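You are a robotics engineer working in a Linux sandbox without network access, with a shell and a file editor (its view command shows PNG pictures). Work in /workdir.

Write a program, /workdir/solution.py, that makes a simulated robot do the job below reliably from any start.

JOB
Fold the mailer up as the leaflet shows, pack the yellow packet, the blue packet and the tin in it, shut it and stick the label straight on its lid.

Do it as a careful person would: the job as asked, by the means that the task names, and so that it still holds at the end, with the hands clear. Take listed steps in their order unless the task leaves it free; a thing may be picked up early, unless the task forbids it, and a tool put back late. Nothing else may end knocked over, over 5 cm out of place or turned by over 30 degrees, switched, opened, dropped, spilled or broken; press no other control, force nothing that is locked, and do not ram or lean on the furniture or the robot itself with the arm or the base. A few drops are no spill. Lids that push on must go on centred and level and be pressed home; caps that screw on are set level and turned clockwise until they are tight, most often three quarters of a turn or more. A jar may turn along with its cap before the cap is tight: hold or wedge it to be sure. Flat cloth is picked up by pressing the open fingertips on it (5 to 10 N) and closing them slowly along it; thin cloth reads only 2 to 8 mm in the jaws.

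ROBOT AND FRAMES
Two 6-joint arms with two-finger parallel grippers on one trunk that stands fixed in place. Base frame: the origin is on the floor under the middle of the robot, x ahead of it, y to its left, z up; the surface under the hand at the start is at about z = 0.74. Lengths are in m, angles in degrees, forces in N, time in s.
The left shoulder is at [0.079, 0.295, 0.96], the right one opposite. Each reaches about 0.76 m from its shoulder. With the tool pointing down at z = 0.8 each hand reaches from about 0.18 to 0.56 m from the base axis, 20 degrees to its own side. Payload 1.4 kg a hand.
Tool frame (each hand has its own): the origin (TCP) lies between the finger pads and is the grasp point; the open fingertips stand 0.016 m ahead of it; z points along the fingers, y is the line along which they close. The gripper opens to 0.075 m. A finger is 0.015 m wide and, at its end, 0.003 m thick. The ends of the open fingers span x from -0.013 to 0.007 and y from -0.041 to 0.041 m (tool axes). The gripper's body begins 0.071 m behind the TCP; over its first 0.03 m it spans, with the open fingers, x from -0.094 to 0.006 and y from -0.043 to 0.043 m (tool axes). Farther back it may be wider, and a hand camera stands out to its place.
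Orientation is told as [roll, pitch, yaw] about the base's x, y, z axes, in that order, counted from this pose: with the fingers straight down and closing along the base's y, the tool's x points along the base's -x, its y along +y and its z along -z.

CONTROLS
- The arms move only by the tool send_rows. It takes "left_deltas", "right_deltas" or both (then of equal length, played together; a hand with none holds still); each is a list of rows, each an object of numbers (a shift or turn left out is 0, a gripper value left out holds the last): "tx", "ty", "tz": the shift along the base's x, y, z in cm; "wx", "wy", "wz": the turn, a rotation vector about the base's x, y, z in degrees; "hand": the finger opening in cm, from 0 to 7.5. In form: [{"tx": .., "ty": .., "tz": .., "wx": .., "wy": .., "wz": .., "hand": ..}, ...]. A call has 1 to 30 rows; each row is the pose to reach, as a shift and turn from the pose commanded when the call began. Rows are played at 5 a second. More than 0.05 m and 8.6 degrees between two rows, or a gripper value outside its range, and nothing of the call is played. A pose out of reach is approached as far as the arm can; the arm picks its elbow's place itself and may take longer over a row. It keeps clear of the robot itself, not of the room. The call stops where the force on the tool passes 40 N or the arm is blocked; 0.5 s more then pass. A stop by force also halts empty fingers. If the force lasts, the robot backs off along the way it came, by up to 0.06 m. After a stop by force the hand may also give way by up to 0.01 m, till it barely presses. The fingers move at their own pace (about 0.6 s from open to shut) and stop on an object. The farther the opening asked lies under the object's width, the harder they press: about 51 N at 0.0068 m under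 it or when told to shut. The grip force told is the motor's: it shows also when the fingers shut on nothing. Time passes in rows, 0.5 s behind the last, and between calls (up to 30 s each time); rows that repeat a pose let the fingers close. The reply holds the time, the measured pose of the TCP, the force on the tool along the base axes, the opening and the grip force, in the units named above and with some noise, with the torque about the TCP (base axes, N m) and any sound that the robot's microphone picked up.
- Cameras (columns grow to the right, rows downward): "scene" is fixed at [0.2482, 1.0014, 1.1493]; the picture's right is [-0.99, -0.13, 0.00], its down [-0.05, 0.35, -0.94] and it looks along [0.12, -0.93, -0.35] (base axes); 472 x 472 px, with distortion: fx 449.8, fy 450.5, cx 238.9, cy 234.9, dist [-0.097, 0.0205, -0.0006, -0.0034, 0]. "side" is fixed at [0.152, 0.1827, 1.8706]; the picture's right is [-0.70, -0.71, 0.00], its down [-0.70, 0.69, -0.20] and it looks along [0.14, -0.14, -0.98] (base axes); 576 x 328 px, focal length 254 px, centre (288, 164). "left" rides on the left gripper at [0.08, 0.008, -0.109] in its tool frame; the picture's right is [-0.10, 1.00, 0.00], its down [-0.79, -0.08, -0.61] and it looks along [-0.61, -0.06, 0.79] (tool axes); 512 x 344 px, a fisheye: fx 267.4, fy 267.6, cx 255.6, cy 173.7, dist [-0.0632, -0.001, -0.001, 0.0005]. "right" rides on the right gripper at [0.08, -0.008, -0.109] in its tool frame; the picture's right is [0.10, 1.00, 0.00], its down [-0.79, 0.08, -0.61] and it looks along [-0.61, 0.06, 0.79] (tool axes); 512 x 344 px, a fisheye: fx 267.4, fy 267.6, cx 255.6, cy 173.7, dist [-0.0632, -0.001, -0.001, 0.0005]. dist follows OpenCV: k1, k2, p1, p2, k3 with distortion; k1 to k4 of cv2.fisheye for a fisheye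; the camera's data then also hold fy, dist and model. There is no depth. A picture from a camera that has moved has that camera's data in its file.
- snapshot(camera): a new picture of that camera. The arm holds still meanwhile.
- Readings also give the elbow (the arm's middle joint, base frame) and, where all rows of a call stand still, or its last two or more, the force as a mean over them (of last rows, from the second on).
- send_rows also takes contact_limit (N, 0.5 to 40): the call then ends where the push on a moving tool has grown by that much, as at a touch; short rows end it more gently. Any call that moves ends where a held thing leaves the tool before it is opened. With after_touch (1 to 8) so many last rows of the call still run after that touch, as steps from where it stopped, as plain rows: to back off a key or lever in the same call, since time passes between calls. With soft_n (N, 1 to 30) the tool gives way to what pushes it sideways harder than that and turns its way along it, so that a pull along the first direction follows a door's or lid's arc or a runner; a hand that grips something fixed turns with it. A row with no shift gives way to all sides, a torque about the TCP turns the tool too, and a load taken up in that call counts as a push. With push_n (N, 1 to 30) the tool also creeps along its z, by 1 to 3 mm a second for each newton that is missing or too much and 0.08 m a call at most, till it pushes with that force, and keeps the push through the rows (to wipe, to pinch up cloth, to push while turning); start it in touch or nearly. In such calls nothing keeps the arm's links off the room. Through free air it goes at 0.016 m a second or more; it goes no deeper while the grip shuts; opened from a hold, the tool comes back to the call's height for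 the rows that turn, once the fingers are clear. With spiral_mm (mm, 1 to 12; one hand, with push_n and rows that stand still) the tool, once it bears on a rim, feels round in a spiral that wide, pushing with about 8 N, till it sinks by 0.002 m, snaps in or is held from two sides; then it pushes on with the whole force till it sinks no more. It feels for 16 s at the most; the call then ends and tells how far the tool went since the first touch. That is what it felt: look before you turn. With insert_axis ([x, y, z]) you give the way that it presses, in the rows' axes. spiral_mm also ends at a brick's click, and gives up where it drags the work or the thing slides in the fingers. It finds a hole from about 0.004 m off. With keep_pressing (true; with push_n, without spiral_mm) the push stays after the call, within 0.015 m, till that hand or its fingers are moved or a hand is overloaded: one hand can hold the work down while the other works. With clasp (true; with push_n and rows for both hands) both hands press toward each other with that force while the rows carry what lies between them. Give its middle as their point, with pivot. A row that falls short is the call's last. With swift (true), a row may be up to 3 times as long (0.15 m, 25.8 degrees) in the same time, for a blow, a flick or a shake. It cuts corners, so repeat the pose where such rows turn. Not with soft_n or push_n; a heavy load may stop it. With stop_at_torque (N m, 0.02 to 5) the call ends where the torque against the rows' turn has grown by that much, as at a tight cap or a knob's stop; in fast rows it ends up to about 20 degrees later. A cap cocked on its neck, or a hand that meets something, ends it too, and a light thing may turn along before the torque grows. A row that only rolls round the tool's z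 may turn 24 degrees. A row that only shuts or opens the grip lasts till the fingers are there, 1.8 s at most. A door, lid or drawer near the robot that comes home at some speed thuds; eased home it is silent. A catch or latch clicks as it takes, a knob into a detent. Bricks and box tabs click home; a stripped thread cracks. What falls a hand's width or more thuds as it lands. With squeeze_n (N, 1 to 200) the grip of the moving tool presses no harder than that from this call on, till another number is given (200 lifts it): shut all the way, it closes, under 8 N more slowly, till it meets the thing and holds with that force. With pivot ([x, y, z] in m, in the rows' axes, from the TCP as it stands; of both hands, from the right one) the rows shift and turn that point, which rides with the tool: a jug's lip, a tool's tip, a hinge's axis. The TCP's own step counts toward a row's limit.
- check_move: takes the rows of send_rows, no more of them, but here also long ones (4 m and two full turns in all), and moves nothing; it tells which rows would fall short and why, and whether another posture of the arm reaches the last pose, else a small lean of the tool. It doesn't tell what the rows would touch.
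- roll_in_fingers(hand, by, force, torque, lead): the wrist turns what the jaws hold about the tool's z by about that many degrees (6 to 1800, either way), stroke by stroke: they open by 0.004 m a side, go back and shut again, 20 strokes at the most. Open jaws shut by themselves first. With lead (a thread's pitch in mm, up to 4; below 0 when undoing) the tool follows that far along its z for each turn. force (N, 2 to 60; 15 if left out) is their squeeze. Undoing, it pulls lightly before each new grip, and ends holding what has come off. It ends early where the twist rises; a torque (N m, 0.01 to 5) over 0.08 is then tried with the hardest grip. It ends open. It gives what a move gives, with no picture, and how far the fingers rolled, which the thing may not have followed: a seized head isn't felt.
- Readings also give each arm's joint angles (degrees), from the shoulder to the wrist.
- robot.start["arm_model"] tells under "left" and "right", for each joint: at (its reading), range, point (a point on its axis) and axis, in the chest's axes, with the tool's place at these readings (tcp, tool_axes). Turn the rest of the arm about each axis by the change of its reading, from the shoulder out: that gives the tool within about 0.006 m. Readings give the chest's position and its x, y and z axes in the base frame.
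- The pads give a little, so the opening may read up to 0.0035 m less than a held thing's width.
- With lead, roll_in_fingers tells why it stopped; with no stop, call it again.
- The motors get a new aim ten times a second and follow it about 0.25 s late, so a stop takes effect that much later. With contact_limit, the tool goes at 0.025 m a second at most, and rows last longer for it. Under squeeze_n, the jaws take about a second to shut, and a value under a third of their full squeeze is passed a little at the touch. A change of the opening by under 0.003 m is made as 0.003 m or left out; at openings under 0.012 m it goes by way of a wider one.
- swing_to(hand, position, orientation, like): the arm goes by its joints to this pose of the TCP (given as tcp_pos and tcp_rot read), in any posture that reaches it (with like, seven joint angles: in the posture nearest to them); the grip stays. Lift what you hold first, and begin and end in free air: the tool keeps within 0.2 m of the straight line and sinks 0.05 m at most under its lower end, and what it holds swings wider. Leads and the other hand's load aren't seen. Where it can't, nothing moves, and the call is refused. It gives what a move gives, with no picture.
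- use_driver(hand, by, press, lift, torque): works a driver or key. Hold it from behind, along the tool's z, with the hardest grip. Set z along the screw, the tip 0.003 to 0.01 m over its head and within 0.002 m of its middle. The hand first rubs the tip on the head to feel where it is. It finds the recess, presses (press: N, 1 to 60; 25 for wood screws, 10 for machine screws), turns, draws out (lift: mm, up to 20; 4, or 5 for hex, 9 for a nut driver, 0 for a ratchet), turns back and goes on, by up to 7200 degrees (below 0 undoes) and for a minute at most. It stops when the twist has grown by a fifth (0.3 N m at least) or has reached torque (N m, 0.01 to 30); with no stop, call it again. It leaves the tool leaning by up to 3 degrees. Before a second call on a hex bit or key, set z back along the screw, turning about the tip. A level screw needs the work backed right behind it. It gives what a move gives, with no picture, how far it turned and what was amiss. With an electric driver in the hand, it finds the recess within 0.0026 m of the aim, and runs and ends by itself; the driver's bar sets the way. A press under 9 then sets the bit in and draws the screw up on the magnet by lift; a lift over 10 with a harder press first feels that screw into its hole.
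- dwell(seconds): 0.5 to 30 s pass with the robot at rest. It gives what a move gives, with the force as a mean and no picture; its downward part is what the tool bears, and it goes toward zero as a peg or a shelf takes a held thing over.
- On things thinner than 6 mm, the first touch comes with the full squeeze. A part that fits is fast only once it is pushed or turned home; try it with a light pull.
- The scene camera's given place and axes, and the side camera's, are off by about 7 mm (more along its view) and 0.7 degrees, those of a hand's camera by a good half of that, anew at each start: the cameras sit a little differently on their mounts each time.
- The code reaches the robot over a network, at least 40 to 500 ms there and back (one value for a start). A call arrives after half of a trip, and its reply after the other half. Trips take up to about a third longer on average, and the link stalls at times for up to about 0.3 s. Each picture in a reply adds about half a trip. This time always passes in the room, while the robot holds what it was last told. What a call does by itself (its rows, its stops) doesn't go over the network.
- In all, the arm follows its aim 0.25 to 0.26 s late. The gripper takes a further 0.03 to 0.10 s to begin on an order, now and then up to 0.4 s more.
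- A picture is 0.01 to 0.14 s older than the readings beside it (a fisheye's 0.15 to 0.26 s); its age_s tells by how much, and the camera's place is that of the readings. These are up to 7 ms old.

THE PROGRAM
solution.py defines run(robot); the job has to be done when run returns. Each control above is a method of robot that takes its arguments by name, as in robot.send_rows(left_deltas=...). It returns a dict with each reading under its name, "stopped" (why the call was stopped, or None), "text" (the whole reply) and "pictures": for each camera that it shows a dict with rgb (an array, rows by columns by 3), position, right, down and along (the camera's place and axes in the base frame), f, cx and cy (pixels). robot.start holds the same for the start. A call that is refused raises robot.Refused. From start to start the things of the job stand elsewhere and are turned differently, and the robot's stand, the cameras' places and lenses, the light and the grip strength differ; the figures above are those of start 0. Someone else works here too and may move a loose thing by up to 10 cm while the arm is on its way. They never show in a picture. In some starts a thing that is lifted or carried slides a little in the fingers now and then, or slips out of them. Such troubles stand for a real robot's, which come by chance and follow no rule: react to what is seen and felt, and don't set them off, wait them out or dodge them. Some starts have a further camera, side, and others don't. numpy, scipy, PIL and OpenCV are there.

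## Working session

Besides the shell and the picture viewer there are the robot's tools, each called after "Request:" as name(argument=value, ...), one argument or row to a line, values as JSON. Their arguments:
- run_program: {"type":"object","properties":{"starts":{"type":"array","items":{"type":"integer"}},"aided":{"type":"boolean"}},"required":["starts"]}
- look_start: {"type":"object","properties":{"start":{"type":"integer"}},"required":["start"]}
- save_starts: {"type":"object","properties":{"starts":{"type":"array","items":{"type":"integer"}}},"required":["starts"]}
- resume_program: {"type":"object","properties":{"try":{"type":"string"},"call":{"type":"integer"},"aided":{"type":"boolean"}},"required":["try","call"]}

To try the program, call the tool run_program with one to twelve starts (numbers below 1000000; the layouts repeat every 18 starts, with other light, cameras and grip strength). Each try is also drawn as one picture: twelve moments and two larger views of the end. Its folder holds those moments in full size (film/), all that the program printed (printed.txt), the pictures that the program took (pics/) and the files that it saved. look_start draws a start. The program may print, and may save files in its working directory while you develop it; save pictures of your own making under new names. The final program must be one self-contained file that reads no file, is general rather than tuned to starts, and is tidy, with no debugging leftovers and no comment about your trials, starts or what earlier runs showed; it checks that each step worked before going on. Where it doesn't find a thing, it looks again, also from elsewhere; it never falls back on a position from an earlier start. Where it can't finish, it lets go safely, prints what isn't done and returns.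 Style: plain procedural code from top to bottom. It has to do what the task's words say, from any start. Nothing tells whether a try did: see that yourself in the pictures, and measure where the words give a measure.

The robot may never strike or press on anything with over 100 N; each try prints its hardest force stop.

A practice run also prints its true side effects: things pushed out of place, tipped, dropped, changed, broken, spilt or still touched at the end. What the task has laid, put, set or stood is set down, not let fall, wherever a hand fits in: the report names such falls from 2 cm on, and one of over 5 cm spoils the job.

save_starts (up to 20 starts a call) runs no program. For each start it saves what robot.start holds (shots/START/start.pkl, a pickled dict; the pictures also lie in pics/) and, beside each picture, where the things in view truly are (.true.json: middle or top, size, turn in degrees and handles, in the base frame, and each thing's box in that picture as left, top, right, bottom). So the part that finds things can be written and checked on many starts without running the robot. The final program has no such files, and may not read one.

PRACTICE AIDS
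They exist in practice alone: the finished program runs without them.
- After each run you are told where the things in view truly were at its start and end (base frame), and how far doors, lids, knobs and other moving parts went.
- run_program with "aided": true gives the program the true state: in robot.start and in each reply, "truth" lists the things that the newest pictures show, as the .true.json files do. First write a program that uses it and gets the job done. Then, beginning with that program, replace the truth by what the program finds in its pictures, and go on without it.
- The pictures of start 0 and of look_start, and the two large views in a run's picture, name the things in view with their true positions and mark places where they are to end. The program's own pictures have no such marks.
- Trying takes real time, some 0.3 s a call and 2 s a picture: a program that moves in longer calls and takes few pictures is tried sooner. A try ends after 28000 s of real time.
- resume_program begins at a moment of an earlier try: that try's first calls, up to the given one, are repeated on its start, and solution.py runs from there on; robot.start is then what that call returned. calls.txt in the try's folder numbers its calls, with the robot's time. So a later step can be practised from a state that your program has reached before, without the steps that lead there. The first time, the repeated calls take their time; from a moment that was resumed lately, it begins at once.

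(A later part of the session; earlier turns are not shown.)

```bash
cd /workdir; cat src/c_table.py src/dbg.py
```

```text
# ---------------------------------------------------------------- fingertip work in the mailer's frame (mm)

TIP = np.array([0, 0, 16.0])


def at(point, R, tip=TIP):
    return S["box"] @ tool(point, R, tip)


def pushing(x, y, z):
    return S["box"][:3, :3] @ np.array([x, y, z], float)


def use_tip(hand, tip=TIP):
    S["tip"][hand] = np.array(tip) / 1000


def tip_place(hand):
    return apply(inv(S["box"]) @ true_pose(hand), S["tip"][hand]) * 1000


def travel(hand, T, grip=None, **options):
    go(hand, joint_path(hand, S["aim"][hand], T), grip, **options)


def backed(T, distance):
    return shifted(T, -T[:3, 2] * distance / 1000)


def draw_back(hand, distance):
    """Along the tool's own axis."""
    go(hand, [S["aim"][hand], backed(S["aim"][hand], distance)], rest=0)


def overlook(hand, point, far):
    """A picture of a point from as nearly above as the hand's camera gets."""
    for tilt in range(-12, 60, 4):
        R = lean(radial(hand, point)[1], tilt)
        T = pose(R, point - R @ (nominal_mount(hand)[:3, 3] + far * unit((-0.33, 0, 1))))
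        if can_reach(hand, T, 12):
            glide(hand, T, OPEN)
            break
    return look(hand)


# ---------------------------------------------------------------- handling the goods

GOOD_RIM = dense(np.array([(1, 1), (-1, 1), (-1, -1), (1, -1)]) * GOOD[:2] / 2)


def search_goods(names):
    missing = set(names)
    near = [S["goods"][name][:2, 3] for name in names if name in S["goods"]]
    for x, y in near + [(0.45, 0.33), (0.6, 0.35), (0.45, 0.48), (0.32, 0.35), (0.52, 0.2), (0.68, 0.28), (0.62, 0.48), (0.38, 0.18)]:
        view = overlook("left", np.array([x, y, TABLE]), 0.32)
        for name in HUES:
            place = find_good(view, name)
            if place is not None and (name in missing or name in S["goods"]):
                S["goods"][name] = place
                missing.discard(name)
                dbg_place(name, place)  #DBG
        if not missing:
            return
    raise Failed("not found: " + ", ".join(sorted(missing)))


def search_label():
    near = [S["feeder"][:2, 3]] if S["feeder"][2, 3] else []
    for x, y in near + [(0.42, -0.33), (0.3, -0.33), (0.53, -0.33), (0.42, -0.2), (0.42, -0.46), (0.6, -0.42), (0.56, -0.2)]:
        place = find_label(overlook("right", np.array([x, y, TABLE + LABEL_HEIGHT]), 0.28))
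        if place is not None:
            S["feeder"] = place
            dbg_place("label", place)  #DBG
            return
    raise Failed("the label was not found")


def good_grasp(place, tilt):
    """The left tool astride a good that lies at this place, tilted along its length."""
    return place @ tool((0, 0, 3.5 + 6 * sind(tilt)), lean(0, tilt))


def can_grasp(place, tilt):
    grasp = good_grasp(place, tilt)
    return all(can_reach("left", T, 10) for T in (grasp, shifted(grasp, UP * 0.04), backed(grasp, 100)))


def way_to_grasp(place, tilts=(18, 22, 26)):
    """The first tilt at which a good can be taken, with its place turned to suit; None if there is none."""
    ways = ((tilt, place @ pose(turn(UP, flip))) for tilt in tilts for flip in (0, 180))
    return next((way for way in ways if can_grasp(way[1], way[0])), None)


def hook_good(place):
    """Draw a good that lies too far off nearer, by one end, with the shut fingers."""
    ends = apply(place, [(0.035, 0, 0), (-0.035, 0, 0)])
    end = min(ends, key=lambda point: radial("left", point)[0])
    heading = radial("left", end)[1]
    out = np.array([cosd(heading), sind(heading), 0])
    behind = min(0.023 / max(abs(out @ place[:3, 1]), 0.01), 0.035) + 0.012
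    R = lean(heading, 50, -90)
    hook = tool((end + out * behind + UP * 0.011) * 1000, R)
    if not can_reach("left", hook, 3):
        raise Failed("a thing to be packed lies out of reach")
    use_tip("left")
    glide("left", shifted(hook, UP * 0.03 - out * 0.03), 0)
    go("left", shifted(hook, UP * 0.012), step=0.015, rest=0)
    go("left", [hook, (hook, -2.5 * UP)], step=0.003)
    drawn = shifted(hook, -out * 0.085)
    go("left", [(drawn, -2.5 * UP), drawn, shifted(drawn, UP * 0.04)], step=0.008)


def holds_good():
    return abs(width("left") - 45) < 5


def pick_good(name):
    """Take a good up from the table. Gives the tool's tilt."""
    use_tip("left")
    misses = 0
    for _ in range(12):
        way = way_to_grasp(S["goods"][name], (18, 22, 26, 10, 30, 2, -8))
        if way is None:
            hook_good(S["goods"][name])
            search_goods([name])
            continue
        tilt, place = way
        glide("left", backed(good_grasp(place, tilt), 100), OPEN)
        seen_at = find_good(look("left"), name)
        if seen_at is None:
            search_goods([name])
            continue
        dbg_place(name, seen_at)  #DBG
        S["goods"][name] = min(seen_at, seen_at @ pose(turn(UP, 180)), key=lambda T: gap(T, place)[1])
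        if gap(S["goods"][name], place)[0] > 0.012 or gap(S["goods"][name], place)[1] > 8:
            continue
        grasp = good_grasp(S["goods"][name] @ pose(p=(0, (0, 0, 0.008, -0.008)[misses % 4], 0)), tilt)
        go("left", shifted(grasp, UP * 0.03), rest=0)
        go("left", grasp, step=0.004)
        if true_pose("left")[2, 3] < grasp[2, 3] + 0.009:
            go("left", grasp, 0, squeeze_n=25)
        sh("left", "picked")  #DBG
        if holds_good():
            go("left", shifted(grasp, UP * 0.035), step=0.012)
        if holds_good():
            return tilt
        misses += 1
        go("left", [(S["aim"]["left"], np.zeros(3), OPEN), shifted(grasp, UP * 0.035), backed(grasp, 100)])
        search_goods([name])
    raise Failed(f"the {name} could not be picked up")


def set_down(T):
    go("left", shifted(T, UP * 0.01), step=0.015, rest=0)
    go("left", [T, (T, -3 * UP)], step=0.003)
    sh("left", "set")  #DBG
    go("left", T, 54)


def out_of_the_way(place):
    rim = apply(place, GOOD_RIM)[:, :2]
    return min(np.linalg.norm(rim - middle, axis=1).min() for middle in (S["work"], (0.41, 0.14))) > 0.3


def parking_place(name, tilt):
    """A free place beside the working area from which the good is easy to take again."""
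    others = np.vstack([apply(T, GOOD_RIM) for other, T in S["goods"].items() if other != name])
    places = [on_table(x, y, yaw) for x in np.arange(S["edge"] + 0.04, 0.6, 0.02) for y in np.arange(0.54, 0.2, -0.02) for yaw in range(-45, 106, 15)]
    for place in sorted(places, key=lambda T: np.linalg.norm(T[:2, 3] - (0.3, 0.6)) + 0.0003 * abs(flat(T)[2] - 70)):
        if out_of_the_way(place) and from_block(apply(inv(place), others), 0, (0.07, 0.05, 1)).min() > 0 and can_grasp(place, tilt) and way_to_grasp(place):
            return place
    raise Failed(f"no room to put the {name} aside")


def clear_goods():
    """Put aside what lies where the blank will be turned, and bring nearer what is hard to reach."""
    for _ in range(7):
        names = [name for name, place in S["goods"].items() if not (out_of_the_way(place) and way_to_grasp(place))]
        if not names:
            return glide("left", parked("left"), OPEN)
        name = min(names, key=lambda name: np.linalg.norm(S["goods"][name][:2, 3] - (0.36, 0.56)))
        tilt = pick_good(name)
        place = parking_place(name, tilt)
        above = shifted(good_grasp(place, tilt), UP * 0.035)
        glide("left", above)
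        if holds_good():
            set_down(good_grasp(place, tilt))
            go("left", above, rest=0)
            S["goods"][name] = place
        search_goods([name])
    raise Failed("the goods could not be put aside")


# ---------------------------------------------------------------- turning the flat blank

# Pairs of opposite edges by which the blank can be clasped: a point on each, and the way into the card from the first.
CLASPS = [((-x, y), (x, y), 0) for x, y in ((137.5, -86), (137.5, 86), (143.5, 188), (241.5, 0), (75, 256))]
CLASPS += [((x, -126), (x, 297.5), 90) for x in (-42, 42)]
CLASPS = [(a + (way,), b + (way + 180,))[::order] for a, b, way in CLASPS for order in (1, -1)]
MIDDLE = pose(p=(0, 0.045, 0))
CLASP_OPENING = 16


def clasp_pose(hand, box, edge, roll, out=0, z=0):
    """One fingertip on the card; the other, a little lower but clear of the table, against its edge."""
    x, y, way = edge
    inward = box[:3, :3] @ (cosd(way), sind(way), 0)
    along = cross(UP, inward)
    point = apply(box, (x / 1000, y / 1000, 0))
    far, heading = radial(hand, point)
    tilt = np.clip(np.interp(far, (0.38, 0.6), (6, 55)) * (along @ (cosd(heading), sind(heading), 0)), -40, 40)
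    R = turn(along, -5.4) @ axes(along * sind(tilt) - UP * cosd(tilt), along * roll)
    pad = (-1, -np.sign(R[:, 1] @ inward) * CLASP_OPENING / 2, 16)
    return tool(point * 1000 - inward * out + UP * (z + 1.2 + 6 * abs(sind(tilt))), R, pad)


def plan_stroke(goal):
    """How to clasp the blank, and the places through which it can then be led toward the goal."""
    start, end = flat(S["box"] @ MIDDLE), flat(goal @ MIDDLE)
    end[2] = start[2] + wrap(end[2] - start[2])
    turning = np.r_[end[:2], start[2]]
    way = [*np.linspace(start, turning, int(np.linalg.norm(turning - start) / 0.015) + 1, endpoint=False), *np.linspace(turning, end, int(abs(end - start)[2] / 5) + 2)]
    way = [on_table(*place) @ inv(MIDDLE) for place in way]

    def fits(box, holds, z=0):
        poses = [clasp_pose(hand, box, *hold, 0, z) for hand, hold in zip(HANDS, holds)]
        return all(can_reach(hand, T) and apply(T, TIP / 1000)[0] > nearest for hand, T in zip(HANDS, poses)) and apart(*poses) > 0.07

    best = (None, [])
    for nearest in S["edge"] - np.arange(0.02, 0.12, 0.03):
        for edges, rolls in product(CLASPS, product((1, -1), repeat=2)):
            holds = list(zip(edges, rolls))
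            if fits(way[0], holds, 50):
                count = next((i for i, box in enumerate(way) if not fits(box, holds)), len(way))
                best = max(best, (dict(zip(HANDS, holds)), way[:count]), key=lambda plan: len(plan[1]))
        if len(best[1]) >= min(5, len(way)):
            break
    if len(best[1]) < 2:
        raise Failed("the blank cannot be turned from where it lies")
    return best


def find_blank():
    for attempt in range(3):
        if locate():
            return
        if attempt:
            move({hand: glide_path(hand, parked(hand)) for hand in HANDS}, dict.fromkeys(HANDS, OPEN), rest=4)
        S["box"] = search_blank([look("scene"), look("left"), look("right")])[0]
    if not locate():
        raise Failed("the blank is not to be seen")


def turn_blank():
    """Bring the blank to the working area, with its lid to the left."""
    goal = on_table(*S["work"], 5) @ inv(MIDDLE)
    for _ in range(10):
        if gap(S["box"], goal)[0] < 0.022 and gap(S["box"], goal)[1] < 6:
            return
        holds, way = plan_stroke(goal)
        print("#DBG stroke", np.round(flat(way[0]), 3), np.round(flat(way[-1]), 3), holds)

        def clasped(boxes, out, z, inward=0, down=0):
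            return {hand: [(clasp_pose(hand, box, edge, roll, out, z), box[:3, :3] @ (inward * cosd(edge[2]), inward * sind(edge[2]), -down)) for box in boxes]
                    for hand, (edge, roll) in holds.items()}

        for hand in HANDS:
            use_tip(hand)
        move({hand: glide_path(hand, path[0][0]) for hand, path in clasped(way[:1], 8, 50).items()}, dict.fromkeys(HANDS, CLASP_OPENING), rest=4)
        find_blank()
        if gap(S["box"], way[0])[0] > 0.012 or gap(S["box"], way[0])[1] > 5:
            continue
        move(clasped([S["box"]], 8, 8), step=0.02, rest=0)
        move(clasped([S["box"]], 8, 0, 0, 3), step=0.003)
        sh("left", "landed")  #DBG
        sh("right", "landed")  #DBG
        move(clasped([S["box"]], 0, 0, 2.5, 3), step=0.003)
        sh("left", "clasped")  #DBG
        sh("right", "clasped")  #DBG
        for i in range(1, len(way), 5):
            move(clasped(way[i:i + 5], 0, 0, 2.5, 3), step=0.009, rest=1)
            S["box"] = way[i:i + 5][-1]
            sh("left", "led")  #DBG
            sh("right", "led")  #DBG
            if max(gap(S["aim"][hand], true_pose(hand))[0] for hand in HANDS) > 0.02:
                break
        move(clasped([S["box"]], 4, 0, 0, 1), step=0.004, rest=0)
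        move({hand: [shifted(true_pose(hand), UP * z) for z in (0.01, 0.1)] for hand in HANDS}, step=0.02, rest=4)
        find_blank()
    raise Failed("the blank could not be turned")


def choose_work_area():
    """The table reaches at least as near as the things on it, and it is free at least as far as the blank."""
    nearest = [apply(place, GOOD_RIM)[:, 0].min() for place in S["goods"].values()]
    S["edge"] = min(*nearest, S["feeder"][0, 3] - 0.03, S["box"][0, 3] - 0.085, (S["box"] @ MIDDLE)[0, 3] - 0.1, 0.35)
    farthest = np.clip(apply(S["box"], RIM)[:, 0].max(), 0.635, 0.7)
    S["work"] = np.array([max(farthest - 0.26, S["edge"] + 0.085), np.clip(S["feeder"][1, 3] + 0.37, 0.1, 0.16)])


def set_out():
    search_label()
    glide("right", parked("right"))
    search_goods(HUES)
    choose_work_area()


import pickle
np.set_printoptions(precision=4, suppress=True, linewidth=200)
MUTE=[]
def angles(t=None):
    t=t or S['reply'].get('truth') or []
    m=[x for x in t if x['name']=='mailer']
    return ' '.join(f"{''.join(w[0] for w in x['name'].split()[1:]) if x['name']!='mailer lid' else 'lid'}={x['now']:.0f}" for x in t if abs(x.get('now',0))>2.5 and not any(k in x['name'] for k in MUTE))+(" |%.0f %.0f %.0f %.0f t%.0f"%(*np.array(m[0]['centre'])*1000,m[0]['yaw'],m[0]['tilt']) if m else '')
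def sh(h,tag=''):
    pt=S['tip'][h]*1000
    f=lambda T:apply(inv(S['box'])@T,np.array(pt)/1000)*1000
    j=lambda v,n=0:','.join('%.*f'%(n,x) for x in v)
    print(tag,h[0],'t%.0f'%S['reply']['clock'],j(f(true_pose(h))),'e',j(f(true_pose(h))-f(S['aim'][h])),'F',j(force(h)@S['box'][:3,:3]),'w%.1f'%width(h),angles())
def dump():
    print('STATE',repr({k:{h:np.round(S[k][h],6).tolist() for h in HANDS} for k in ('offset','mount','slack','sent','aim')}|{'box':np.round(S['box'],6).tolist()}))
import base64, zlib
class Counter:
    def __init__(s,r,n=0): s.r=r; s.n=n; s.start=r.start; s.Refused=r.Refused
    def __getattr__(s,k):
        f=getattr(s.r,k)
        def g(**kw):
            s.n+=1; o=f(**kw)
            for l in o.get('text','').splitlines():
                if l and not l.startswith(('left_','right_','clock','chest','truth','right joints','left joints','stops so far','taken','picture','scene','left:','right:')): print('!!',l[:170])
            if 'truth' in o: S['truth']=o['truth']; S['truths']=S.get('truths',[])[-3:]+[o['truth']]
            return o
        return g
def checkpoint(name):
    st={k:v for k,v in S.items() if k not in ('robot',)}; st['calls']=S['robot'].n
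    st['reply']={k:v for k,v in S['reply'].items() if k!='pictures'}
    pickle.dump(st,open(f'ck_{name}.pkl','wb')); print('CK',name,S['robot'].n)
def restore(robot):
    S.clear(); S.update(pickle.loads(zlib.decompress(base64.b64decode(CKPT)))); S['robot']=Counter(robot,S['calls'])
    S.setdefault('clicks',0); S.setdefault('grip',{h:float(np.clip(round(width(h)),0,75)) for h in HANDS}); S.setdefault('push',{h:np.zeros(3) for h in HANDS}); S.setdefault('tip',{h:np.array([0,0,.016]) for h in HANDS})

def FB(*f): return S['box'][:3,:3]@np.array(f,float)
def tip(h): return apply(inv(S['box'])@true_pose(h),S['tip'][h])*1000
def tbox():
    m=[x for x in S['truth'] if x['name']=='mailer']
    return on_table(*m[0]['centre'][:2],m[0]['yaw']) if m else None
def sync():
    if 'tcorr' not in S: S['tcorr']=S['box']@inv(tbox())
    if tbox() is not None: S['box']=S['tcorr']@tbox()
def ang(n): return [x['now'] for x in S['truth'] if x['name']=='mailer '+n]
def fest(h):
    """force at the tip from the joints' deflection, box frame"""
    q=ik(h,read_pose(h))[0]; qc=ik(h,S['sent'][h])[0]; J=jacobian(h,q,apply(read_pose(h),S['tip'][h]))[:,:3]
    w=1/(LAG*STIFFNESS); return np.linalg.lstsq(J*w[:,None],(qc-q)*STIFFNESS*w,rcond=None)[0]@S['box'][:3,:3]
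def both(paths,grips=None,**o): return move({h:joint_path(h,S['aim'][h],T) for h,T in paths.items()},grips,**o)
def A(): return angles().split('|')[0]
def cen(n):
    r=[x['centre'] for x in S['truth'] if x['name']=='mailer '+n]
    return np.array(r[0]) if r else np.full(3,np.nan)
def guard(mm=25):
    m=[x for x in S['truth'] if x['name']=='mailer']; b=S['box']; sync()
    if m and (m[0]['tilt']>6 or gap(b,S['box'])[0]>mm/1000): raise Failed('box moved')
def tnames(): return {x['name']:x for x in S.get('truth') or []}
def dbg_place(name,place):
    c=[x for x in S.get('truth') or [] if x['name']==name.split()[-1]]
    if not c: print('see',name,np.round(flat(place),3)); return
    t=min(c,key=lambda x:np.hypot(*(place[:2,3]-x['centre'][:2]))); T=S.get('tcorr',np.eye(4))@on_table(*t['centre'][:2],t['yaw']); d=flat(inv(T)@place)
    print('see',name,np.round(flat(place),3),'err %.0f,%.0f,%.1f'%(d[0]*1000,d[1]*1000,wrap(2*d[2])/2))
TN={'front':'front wall','back':'back wall','tuck':'tuck flap','lid':'lid'}|{f'{h} {a}':f'{h} {b}' for h in HANDS for a,b in (('front ear','front ear'),('back ear','back ear'),('wing','lid wing'),('outer','outer wall'),('top','wall top'),('inner','inner wall'))}
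def seen(views,unsure,state,doubt,share):
    import time
    tr={}
    for t in S.get('truths',[])[-len(views):]: tr.update({x['name']:x for x in t})
    S['nloc']=S.get('nloc',0)+1; m=tr.get('mailer') or tr.get('mailer inside'); e=''
    if m:
        d=flat(inv(S.get('tcorr',np.eye(4))@on_table(*m['centre'][:2],m['yaw']))@on_table(*state[:3])); e='err %.1f,%.1f,%.1f t%s'%(d[0]*1000,d[1]*1000,d[2],m.get('tilt'))
    mv=flat(inv(S['box'])@on_table(*state[:3]))
    print('LOC',S['nloc'],'t%.0f'%S['reply']['clock'],'share %.2f doubt %.1f moved %.0f,%.0f,%.0f'%(share,doubt[:2].max()*1000,mv[0]*1000,mv[1]*1000,mv[2]),e,' '.join('%s %.0f(%.0f)/%.0f'%(n,state[3+HINGES.index(n)],doubt[3+HINGES.index(n)],tr.get('mailer '+TN[n],{}).get('now',np.nan)) for n in unsure))
    pickle.dump(dict(views=[{k:v for k,v in w.items() if k not in('light','tint','pink','evidence')} for w in views],white=S['white'],box=S['box'],angles=dict(S['angles']),unsure=unsure,truth=tr,tcorr=S.get('tcorr'),state=state),open('loc%02d.pkl'%S['nloc'],'wb'))
    if m and 'tcorr' in S and S.get('subst'):
        state=state.copy(); bad=[]
        if np.hypot(*d[:2])>.006 or abs(d[2])>3 or share<.55 or doubt[:2].max()>.003: state[:3]=flat(S['tcorr']@on_table(*m['centre'][:2],m['yaw'])); bad.append('pose'); share=1; doubt=doubt*0
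        for i,n in enumerate(HINGES):
            t=tr.get('mailer '+TN[n],{}).get('now')
            if t is not None and n in unsure and abs(t-state[3+i])>10: state[3+i]=t; bad.append(n)
        off=['%s %.0f/%.0f'%(n,S['angles'].get(n,0),tr['mailer '+TN[n]]['now']) for n in HINGES if n not in unsure and 'mailer '+TN[n] in tr and abs(tr['mailer '+TN[n]]['now']-S['angles'].get(n,0))>8]
        if bad or off: print('   SUBST',bad,'OFF',off)
        if m.get('tilt',0)>20: raise Failed('tipped')
    return state,doubt,share
def lab(tag):
    look('right'); t=[x for x in S['truth'] if x['name']=='label']; B=tbox()
    print('label',tag,'t%.0f w%.2f'%(S['reply']['clock'],width('right')),' '.join(f"{x['centre']} {np.round(apply(inv(B),x['centre'])*1000) if B is not None else ''} yaw {x['yaw']}/{flat(B)[2] if B is not None else 0:.0f} tilt {x['tilt']} {x['foot_top_z']}" for x in t))

def dbg_rows(rows):
    for h,r in rows.items():
        m,T=min(((spare(h,x[0]),x[0]) for x in r),key=lambda a:a[0])
        if m<0: print('LIMIT',h,'%.0f'%m,np.round(np.degrees(ik(h,T)[0])))
def s2(h,t):
    a=[ang(h+' '+n)[0] if ang(h+' '+n) else np.nan for n in('outer wall','wall top','inner wall')]; c=np.cumsum(a); m=tnames().get('mailer')
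    e=tip_place(h)-apply(inv(S['box'])@S['aim'][h],S['tip'][h])*1000
    print(t,'t%.0f w%.1f'%(S['reply']['clock'],width(h)),*a,'X%.1f z%.1f'%(90.8+cosd(c)@[73.08,6.6,73.9],1.5+sind(c)@[73.08,6.6,73.9]),'F%.0f,%.0f,%.0f'%tuple(force(h)@S['box'][:3,:3]),'e%.0f,%.0f,%.0f'%tuple(e),'|%.0f %.0f %.0f t%.0f'%(*np.array(m['centre'][:2])*1000,m['yaw'],m['tilt']) if m else '')
import builtins
def print(*a,**k):
    if __import__('os').environ.get('DRY'): return builtins.print(*a,**k)
    with open('log.txt','a') as f: builtins.print(*a,file=f,**k)
def guarded(f):
    import traceback
    try: f()
    except Exception as e: print(traceback.format_exc()[-700:]); builtins.print('FAILED',repr(e)[:150],'t',S['reply']['clock'])
def lab2(tag):
    t=[x for x in S.get('truth') or [] if x['name']=='label']; F=S['feeder']; R=inv(F)@true_pose('right'); w=width('right'); sg=np.sign(R[1,1])
    n,f=(apply(R,(0,k*sg*w/2000,.016))*1000 for k in(-1,1))
    if t and 'l0' not in S: S['l0']=on_table(*t[0]['centre'][:2],t[0]['yaw'])
    print(tag,'t%.0f w%.1f near %.0f,%.1f,%.1f far %.0f,%.0f'%(S['reply']['clock'],w,*n,*f[1:]),*(['lab',np.round(apply(inv(S['l0']),t[0]['centre'])*1000-[0,0,75]),t[0]['yaw'],t[0]['tilt'],np.round(np.array(t[0]['foot_top_z'])*1000-815)] if t else []))
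```

```bash
cd /workdir; cat src/d_fold.py
```

```text
# ---------------------------------------------------------------- folding the walls

def expect(angles):
    """Look at the mailer after a step that should have left these hinges at about these angles."""
    S["angles"].update(angles)
    return locate(*angles)


def on_panel(panel, x, y):
    """Where a point of the flat blank is now."""
    return apply(folded(S["angles"])[panel], (x / 1000, y / 1000, CARD / 2)) * 1000


def press(hand, x, y, R, load, z=4.0):
    """Set the shut fingertips down from above and press with the given force."""
    use_tip(hand)
    go(hand, at((x, y, z + 7), R), 0, step=0.02, rest=0)
    go(hand, [at((x, y, z), R), (at((x, y, z), R), pushing(*load))], step=0.003)


def let_up(hand, height=20):
    T = S["aim"][hand]
    go(hand, [T, shifted(T, UP * height / 1000)], step=0.02, rest=0)


def scoop(hand, x, y, heading, sg):
    """Get the rear finger under a flat edge: lift it by friction, then swing the fingertip's other corner under it."""
    corner = np.array([-7, -20 * sg, 16.0])
    ahead = np.array([cosd(heading), sind(heading), 0])
    use_tip(hand, corner)

    def place(forward, z, yaw, tilt, swing, push=0, down=0):
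        R = lean(heading + sg * yaw, tilt, 90 * sg) @ turn((0, 1, 0), -swing)
        return at(edge + ahead * forward + UP * z, R, corner), pushing(*(ahead * push - UP * down))

    for yaw, tilt, push in 2 * ((9, 16, 3.5), (6, 12, 4.2), (13, 20, 3.5), (9, 10, 3.2)):
        level, edge = (yaw, tilt, -5 - yaw * tilt / 57), np.array([x, y, 0.0])
        travel(hand, place(-9, 30, *level)[0], 40)
        locate()
        go(hand, place(-9, 8, *level), step=0.02, rest=0)
        go(hand, [place(-9, 0, *level), place(-9, 0, *level, down=1.5)], step=0.003)
        edge[2] = tip_place(hand)[2]
        go(hand, place(0, 0, *level, push, 1.5), step=0.003)
        sh(hand, "against")  #DBG
        edge += ahead * ((tip_place(hand) - edge) @ ahead)
        go(hand, [place(0, 0, *level, push), place(0, 12, *level, push)], step=0.006)
        go(hand, place(0, 12, yaw, tilt, 22, push), twist=4)
        sh(hand, "swung")  #DBG
        if (tip_place(hand) - edge) @ ahead < 5:
            go(hand, [place(0, 12, 0, 30, 22, push), place(4, 12, 0, 50, 22, 2), place(18, 14, 0, 50, 20)], step=0.006, rest=0)
            return
        go(hand, place(-8, 24, yaw, tilt, 0), rest=0)
    raise Failed("no finger got under the card")


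def arc(hinge, out, radius, angles, R, tip=TIP, push=0.0):
    """Waypoints that take a fingertip round a level hinge, pressing the way it goes."""
    hinge, out = np.array(hinge, float), np.array([*out, 0.0])
    return [(at(hinge + radius * (out * cosd(a) + UP * sind(a)), R, tip), pushing(*(push * (UP * cosd(a) - out * sind(a)))))
            for a in angles]


def fold_front():
    x, hinge, out = -28, (-28, -54, 1.4), (0, -1)
    hold = lean(-70, 35, -90)
    travel("left", at((x, 150, 60), hold), 0, rest=0)
    press("left", x, 150, hold, (0, -1, -11))
    scoop("right", x, -126, 90, 1)
    R, pad = lean(90, 55, 90), (0, -20, 16)
    use_tip("right", pad)
    go("right", at((x, -105, 10), R, pad), step=0.006)
    let_up("left", 30)
    go("left", at((x, 5, 32), hold), rest=0)
    go("left", at((x, 5, 14), hold), step=0.008, rest=0)
    move({"left": [at((x, 5, 4), hold), (at((x, 5, 4), hold), pushing(0, -1.5, -12))],
          "right": [(at((x, -105, 10), R, pad), pushing(0, 0.5, 2))]}, step=0.003, rest=0)
    sh("right", "held")  #DBG
    go("right", arc(hinge, out, 52, range(30, 91, 15), R, pad, 3), step=0.012)
    sh("right", "up")  #DBG
    go("right", arc(hinge, out, 52, [70, 50, 35], R, pad), step=0.02, rest=0)
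    draw_back("right", 45)
    let_up("left", 12)
    press("left", x, 42, hold, (0, -1, -10))
    expect({"front": 40})
    use_tip("right")
    x, hinge = -10, (-10, -54, 1.4)
    go("right", [at((x, -130, 24), R), at((x, -106, 20), R)], 0, step=0.015, rest=0)
    R = lean(90, 48, 90)
    go("right", arc(hinge, out, 52, [30, 50], R) + arc(hinge, out, 52, range(70, 151, 20), R, push=2.5), step=0.015, rest=0)
    go("right", (S["aim"]["right"], pushing(0, 1.5, -6.5)))
    sh("right", "over")  #DBG
    let_up("left", 90)
    sh("right", "done")  #DBG
    S["angles"].update({"left front ear": -10, "right front ear": -10})
    expect({"front": 141})


def fold_back():
    x, hinge, out = 0, (0, 54, 1.4), (0, 1)
    travel("left", at((x, 304, 90), lean(-90, 20, -90)), 40, rest=0)
    scoop("left", x, 297.5, -90, -1)
    R, pad = lean(-77, 52, -90), (0, 20, 16)
    use_tip("left", pad)
    go("left", arc(hinge, out, 220, range(12, 113, 10), R, pad, 0.7), step=0.03)
    sh("left", "up")  #DBG
    go("left", arc(hinge, out, 220, [97, 82, 67], R, pad) + arc(hinge, out, 275, [60], R, pad))
    sh("left", "off")  #DBG
    expect({"back": 48})
    use_tip("left")
    R = lean(-80, 60, -90)
    go("left", [at((x, 265, 180), lean(-80, 46, -90)), at((x, 232, 70), R), at((x, 170, 28), R)], 0, rest=0)
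    go("left", at((x, 105, 26), R), step=0.02)
    sh("left", "behind")  #DBG
    pin = [(S["aim"]["right"], S["push"]["right"])]
    for a, push, y, z, tilt, load in ((55, 0, 0, 0, 0, 0), (75, 1, 0, 0, 0, 0), (95, 2.5, 0, 0, 0, 0), (110, 2.5, -13, 28, 58, (2, -4)), (125, 2.5, -16, 27, 62, (2, -3)),
                                  (132, 2.5, -45, 27, 62, (1.5, -1)), (140, 3, -58, 22, 64, (0.5, 0)), (146, 8, -63, 20, 64, (0, 0))):
        T = arc(hinge, out, 55, [a], lean(-80, np.interp(a, [50, 110], [60, 42]), -90))[0][0]
        dip = np.interp(a, [55, 140, 146], [-20, 68, 85])
        pin = [(at((-10, y, z), lean(90, tilt, 90)), pushing(0, *load))] if tilt else pin
        move({"left": [(T, pushing(0, -push * cosd(dip), -push * sind(dip)))], "right": pin}, step=0.012)
    sh("left", "over")  #DBG
    S["reply"] = S["robot"].dwell(seconds=10)
    sh("left", "over")  #DBG
    R = lean(-80, 45, -90)
    go("left", arc(hinge, out, 58, [140, 120, 100, 80, 60], R), step=0.015, rest=0)
    draw_back("left", 60)
    draw_back("right", 40)
    sh("left", "done")  #DBG
    S["angles"].update({"left front ear": 0, "right front ear": 0})
    expect({"front": 84, "back": 78})


def holds_card(hand):
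    return 1.2 < width(hand) < 4.5


def hold_front(hand):
    """Take the front wall by its faces, leaning away from the other side."""
    x, tilt = (-42, 28) if hand == "left" else (34, 45)
    use_tip(hand)
    for _ in range(3):
        grasp = at((x, on_panel("front", 0, -106)[1], 52), lean(90 + 90 * SIDE[hand], tilt), (0, 0, 0))
        above = shifted(backed(grasp, 20), UP * 0.06)
        travel(hand, above, 45, rest=0)
        go(hand, grasp, step=0.02)
        go(hand, grasp, 0, squeeze_n=200)
        sh(hand, "grasp")  #DBG
        if holds_card(hand):
            S["aim"][hand] = true_pose(hand)
            return
        go(hand, [(grasp, np.zeros(3), 45), above])
        find_mailer("front")
    raise Failed("the front wall could not be grasped")


def hold_lid(hand):
    """Take the lid by its upper corner and stand the back wall upright."""
    sg = SIDE[hand]

    def grasp(y, angle, back=0):
        R = turn((1, 0, 0), angle - 90) @ (lean(0, 30, 180) if hand == "left" else lean(180, 48))
        return at(np.array([62 * sg, y, 158]) - R[:, 2] * back, R)

    use_tip(hand)
    for _ in range(3):
        y = on_panel("lid", 0, 215)[1]
        travel(hand, grasp(y, 90, 80), OPEN, rest=0)
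        go(hand, grasp(y, 88), step=0.02)
        go(hand, [(grasp(y, 88), np.zeros(3), 0)], squeeze_n=200)
        sh(hand, "lid")  #DBG
        if holds_card(hand):
            go(hand, [(grasp(y, 88), -7 * UP), (grasp(54, 91), -7 * UP)], step=0.01)
            expect({"back": 90, "lid": 0})
            return stand_back_wall(hand)
        let_go(hand, OPEN, 80)
        find_mailer("back", "lid")
    raise Failed("the lid could not be grasped")


def stand_back_wall(holder):
    """The hand that holds the lid keeps the back wall upright wherever the mailer has slid."""
    for _ in range(3):
        lean_back = tip_place(holder)[1] - 53
        print("#DBG lean", lean_back)
        if abs(lean_back) < 5:
            return
        go(holder, [(S["aim"][holder], -7 * UP), (shifted(S["aim"][holder], pushing(0, -lean_back / 1000, 0)), -7 * UP)], step=0.01)
        locate()


def hold_side(hand, y, z, back):
    """Take a finished side wall between the jaws and weigh the mailer down."""
    T = at((87.5 * SIDE[hand], y, z), astride(hand, 0, back))
    go(hand, T, 30)
    go(hand, T, 0)
    go(hand, (T, -4 * UP))
    sh(hand, "side")  #DBG


def let_go(hand, opening, distance):
    go(hand, S["aim"][hand], opening)
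    draw_back(hand, distance)


def carry(hand, places, load=2):
    """Lead the held mailer through the given poses."""
    grasp = inv(S["box"]) @ S["aim"][hand]
    path, before = [], S["box"]
    for place in places:
        path += [(between(before, place, s) @ grasp, -load * UP) for s in np.linspace(0, 1, int(gap(before, place)[1] / 15) + 2)[1:]]
        before = place
    S["box"] = before
    go(hand, path, step=0.02, twist=5)


# For an ear at -20, 50, 100 and 150 degrees: the tool's heading, tilt and roll, and the fingertip's height.
EAR_PUSH = {-1: ((-34, -26, -20, -10), (38, 47, 53, 54), (85, 92, 104, 110), (22, 28, 32, 34)),
            1: ((-6, -50, -56, -66), (65, 64, 55, 56), (82, 82, 45, 10), (40, 45, 49, 49))}


def fold_ear(hand, end):
    """Turn an ear in, and on against its wall, so that it springs back no farther than square."""
    sg = SIDE[hand]
    use_tip(hand)

    def place(angle, push=0):
        heading, tilt, roll, z = (np.interp(angle, (-20, 50, 100, 150), row) for row in EAR_PUSH[end])
        along, across = np.array([sg * cosd(angle), -end * sind(angle), 0]), np.array([sg * sind(angle), end * cosd(angle), 0])
        point = np.array([87.3 * sg, 54 * end, z]) + 35 * along + 5 * across
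        return at(point, lean(90 + sg * (90 + heading), tilt, roll * sg)), pushing(*(-push * across))

    start = place(-28)[0]
    travel(hand, shifted(start, pushing(0.055 * sg, 0, 0.04)), 0, rest=0)
    go(hand, [shifted(start, pushing(0.03 * sg, 0, 0)), start], step=0.02, rest=0)
    grasp = inv(true_pose(OTHER[hand])) @ S["box"]
    for angles, push, rest in (((0, 25, 50, 75), 1.5, 2), ((100, 130), 1.5, 2), ((150,), 1.5, 2), ((157,), 2, 12)):
        go(hand, [place(a, push) for a in angles], step=0.012, rest=rest)
        S["box"] = on_table(*flat(true_pose(OTHER[hand]) @ grasp)) if end < 0 else S["box"]
        sh(hand, "ear")  #DBG
    go(hand, [place(a) for a in (130, 100, 75)], step=0.012, rest=0)
    go(hand, shifted(place(75)[0], pushing(0.07 * sg, 0, 0.015)), rest=0)
    sh(hand, "ears")  #DBG
    S["angles"][f"{hand} {'front' if end < 0 else 'back'} ear"] = 92


PALM = (6, 0, -66)


def astride(hand, tilt, back=0):
    """The jaws across the hand's own side wall, tilted toward the mailer's middle and toward its back."""
    return turn((1, 0, 0), back) @ lean(90 + 90 * SIDE[hand], tilt, 90 * SIDE[hand])


def seat_tabs(hand):
    """Pinch the inner wall's foot over its slots, then press the wall home with the palm while the jaws let go."""
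    sg, clicks = SIDE[hand], S["clicks"]
    use_tip(hand, PALM)
    for tilt, squeeze in ((0, 5), (3, 8), (0, 12), (3, 4), (6, 8)):
        R = turn((0, 1, 0), -tilt * sg) @ astride(hand, 0, 40)
        above = at((87.5 * sg, -42, 86), R, PALM)
        go(hand, above, 30, step=0.012, squeeze_n=200)
        go(hand, (above, -2 * UP), 0, rest=6)
        s2(hand, "pinched")  #DBG
        locate()
        T = at((*tip_place(hand)[:2], 79), R, PALM)
        go(hand, T, squeeze_n=squeeze, step=0.003)
        s2(hand, "eased")  #DBG
        for load, opening in ((10, 0), (18, 0), (18, 20), (23, 20)):
            go(hand, (T, pushing(-0.16 * load * sg, 0.08 * load, -load)), opening, rest=4)
            s2(hand, "press %d" % load)  #DBG
        go(hand, T, 24, squeeze_n=200)
        s2(hand, "off")  #DBG
        if S["clicks"] > clicks:
            S["angles"].update(front=88, back=89)
            return use_tip(hand)
    raise Failed(f"the {hand} wall's tabs did not go home")


def lift_flap(hand, y):
    """Tip the mailer with the other hand, so that this one's fingertips get under the side flap."""
    sg, holder, level, R = SIDE[hand], OTHER[hand], S["box"], astride(hand, 50)
    edge, angle = (137.5, 15) if hand == "right" else (90.7, 18)
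    pivot = pose(p=(-edge * sg / 1000, 0, 0))
    use_tip(hand)
    travel(hand, at((sg * 260, y, 85), R), 0, rest=0)
    carry(holder, [level @ pivot @ pose(turn((0, 1, 0), -angle * sg)) @ inv(pivot)], 4)
    sh(holder, "tilted")  #DBG
    tilted, S["box"] = S["box"], level
    go(hand, [at((sg * 240, y, 66), R), at((sg * 205, y, 66), R)], step=0.02)
    S["box"] = tilted
    carry(holder, [level], 7)
    sh(hand, "under")  #DBG
    expect({f"{hand} outer": 30})


# Angle turned, the tool's tilt to the middle and to the back, its opening, and the fingertip's radius and place along the wall.
ROLL = ((12, 42, 12, 75, 55, -24), (35, 32, 15, 75, 57, -24), (60, 22, 18, 75, 57, -24), (90, 8, 22, 75, 56, -22),
        (115, 2, 28, 68, 54, -13), (140, 0, 35, 48, 52, 0), (160, 0, 40, 30, 50, 12))


def roll_wall(hand):
    """Raise the side flap, and roll its end over the ears with the inner finger."""
    sg = SIDE[hand]
    hinge, out = (sg * 90.7, -24, 1.4), (sg, 0)
    go(hand, arc(hinge, out, 126, [35, 50, 65], astride(hand, 50), push=1) + arc(hinge, out, 124, [80, 94], astride(hand, 45, 10), push=1), step=0.02)
    sh(hand, "raised")  #DBG
    for angle, tilt, back, opening, radius, y in ROLL:
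        point = (sg * (86 - radius * sind(angle) - 3 * (angle > 100)), y, 77 + radius * cosd(angle))
        T, angle = at(point, astride(hand, tilt, back), (0, sg * opening / 2, 16)), min(angle, 90)
        go(hand, (T, pushing(-2 * sg * cosd(angle), 0, -2 * sind(angle)), opening), step=0.012, twist=5, rest=0)
    sh(hand, "rolled")  #DBG
    S["angles"].update({f"{hand} {name}": 90 for name in ("outer", "top", "inner", "front ear", "back ear")})
    locate()


def face_robot():
    """Reach over the lid, take the mailer by its front wall and turn that wall toward the robot."""
    let_up("right", 80)
    travel("right", parked("right"))
    go("left", [at((10, 165, 300), lean(-45, 55, -35)), at((-30, -50, 320), lean(-45, 55, -40)), at((-50, -60, 150), lean(0, 28))])
    find_mailer("front", "back")
    hold_front("left")
    x, y = S["work"]
    carry("left", [on_table(max(x, 0.39), y - 0.02, -22), on_table(max(x, 0.405), y, -52), on_table(0.41, 0.16, -82)])
    sh("left", "carried")  #DBG


def stand_by(hand):
    """Beside the mailer, with the camera on it."""
    go(hand, at((-170, -20, 210), lean(10, 25, -40)) if hand == "left" else at((150, -30, 190), lean(170, 45)))


def fold_side(hand):
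    """Ears in, outer wall up, inner wall over and home. The other hand begins at the front wall and ends off the mailer."""
    holder = OTHER[hand]
    go(holder, (S["aim"][holder], -6 * UP))
    locate("front", "back")
    fold_ear(hand, -1)
    let_go(holder, 45, 70)
    stand_by(holder)
    find_mailer("front", "back")
    hold_lid(holder)
    fold_ear(hand, 1)
    locate()
    checkpoint(hand[0] + "ears")  #DBG
    lift_flap(hand, -24)
    stand_back_wall(holder)
    roll_wall(hand)
    checkpoint(hand[0] + "rolled")  #DBG
    seat_tabs(hand)
    let_go(holder, 45, 70)
    stand_by(holder)


PACKING = (0.41, 0.085, -84)


def fold_sides():
    fold_side("right")
    let_go("right", 30, 85)
    stand_by("right")
    find_mailer("lid")
    checkpoint("rside")  #DBG
    hold_front("right")
    carry("right", [on_table(0.42, 0.116, -88)])
    fold_side("left")
    locate("lid")
    hold_side("left", 5, 45, 35)
    carry("left", [on_table(*PACKING)])
    locate("lid")
```

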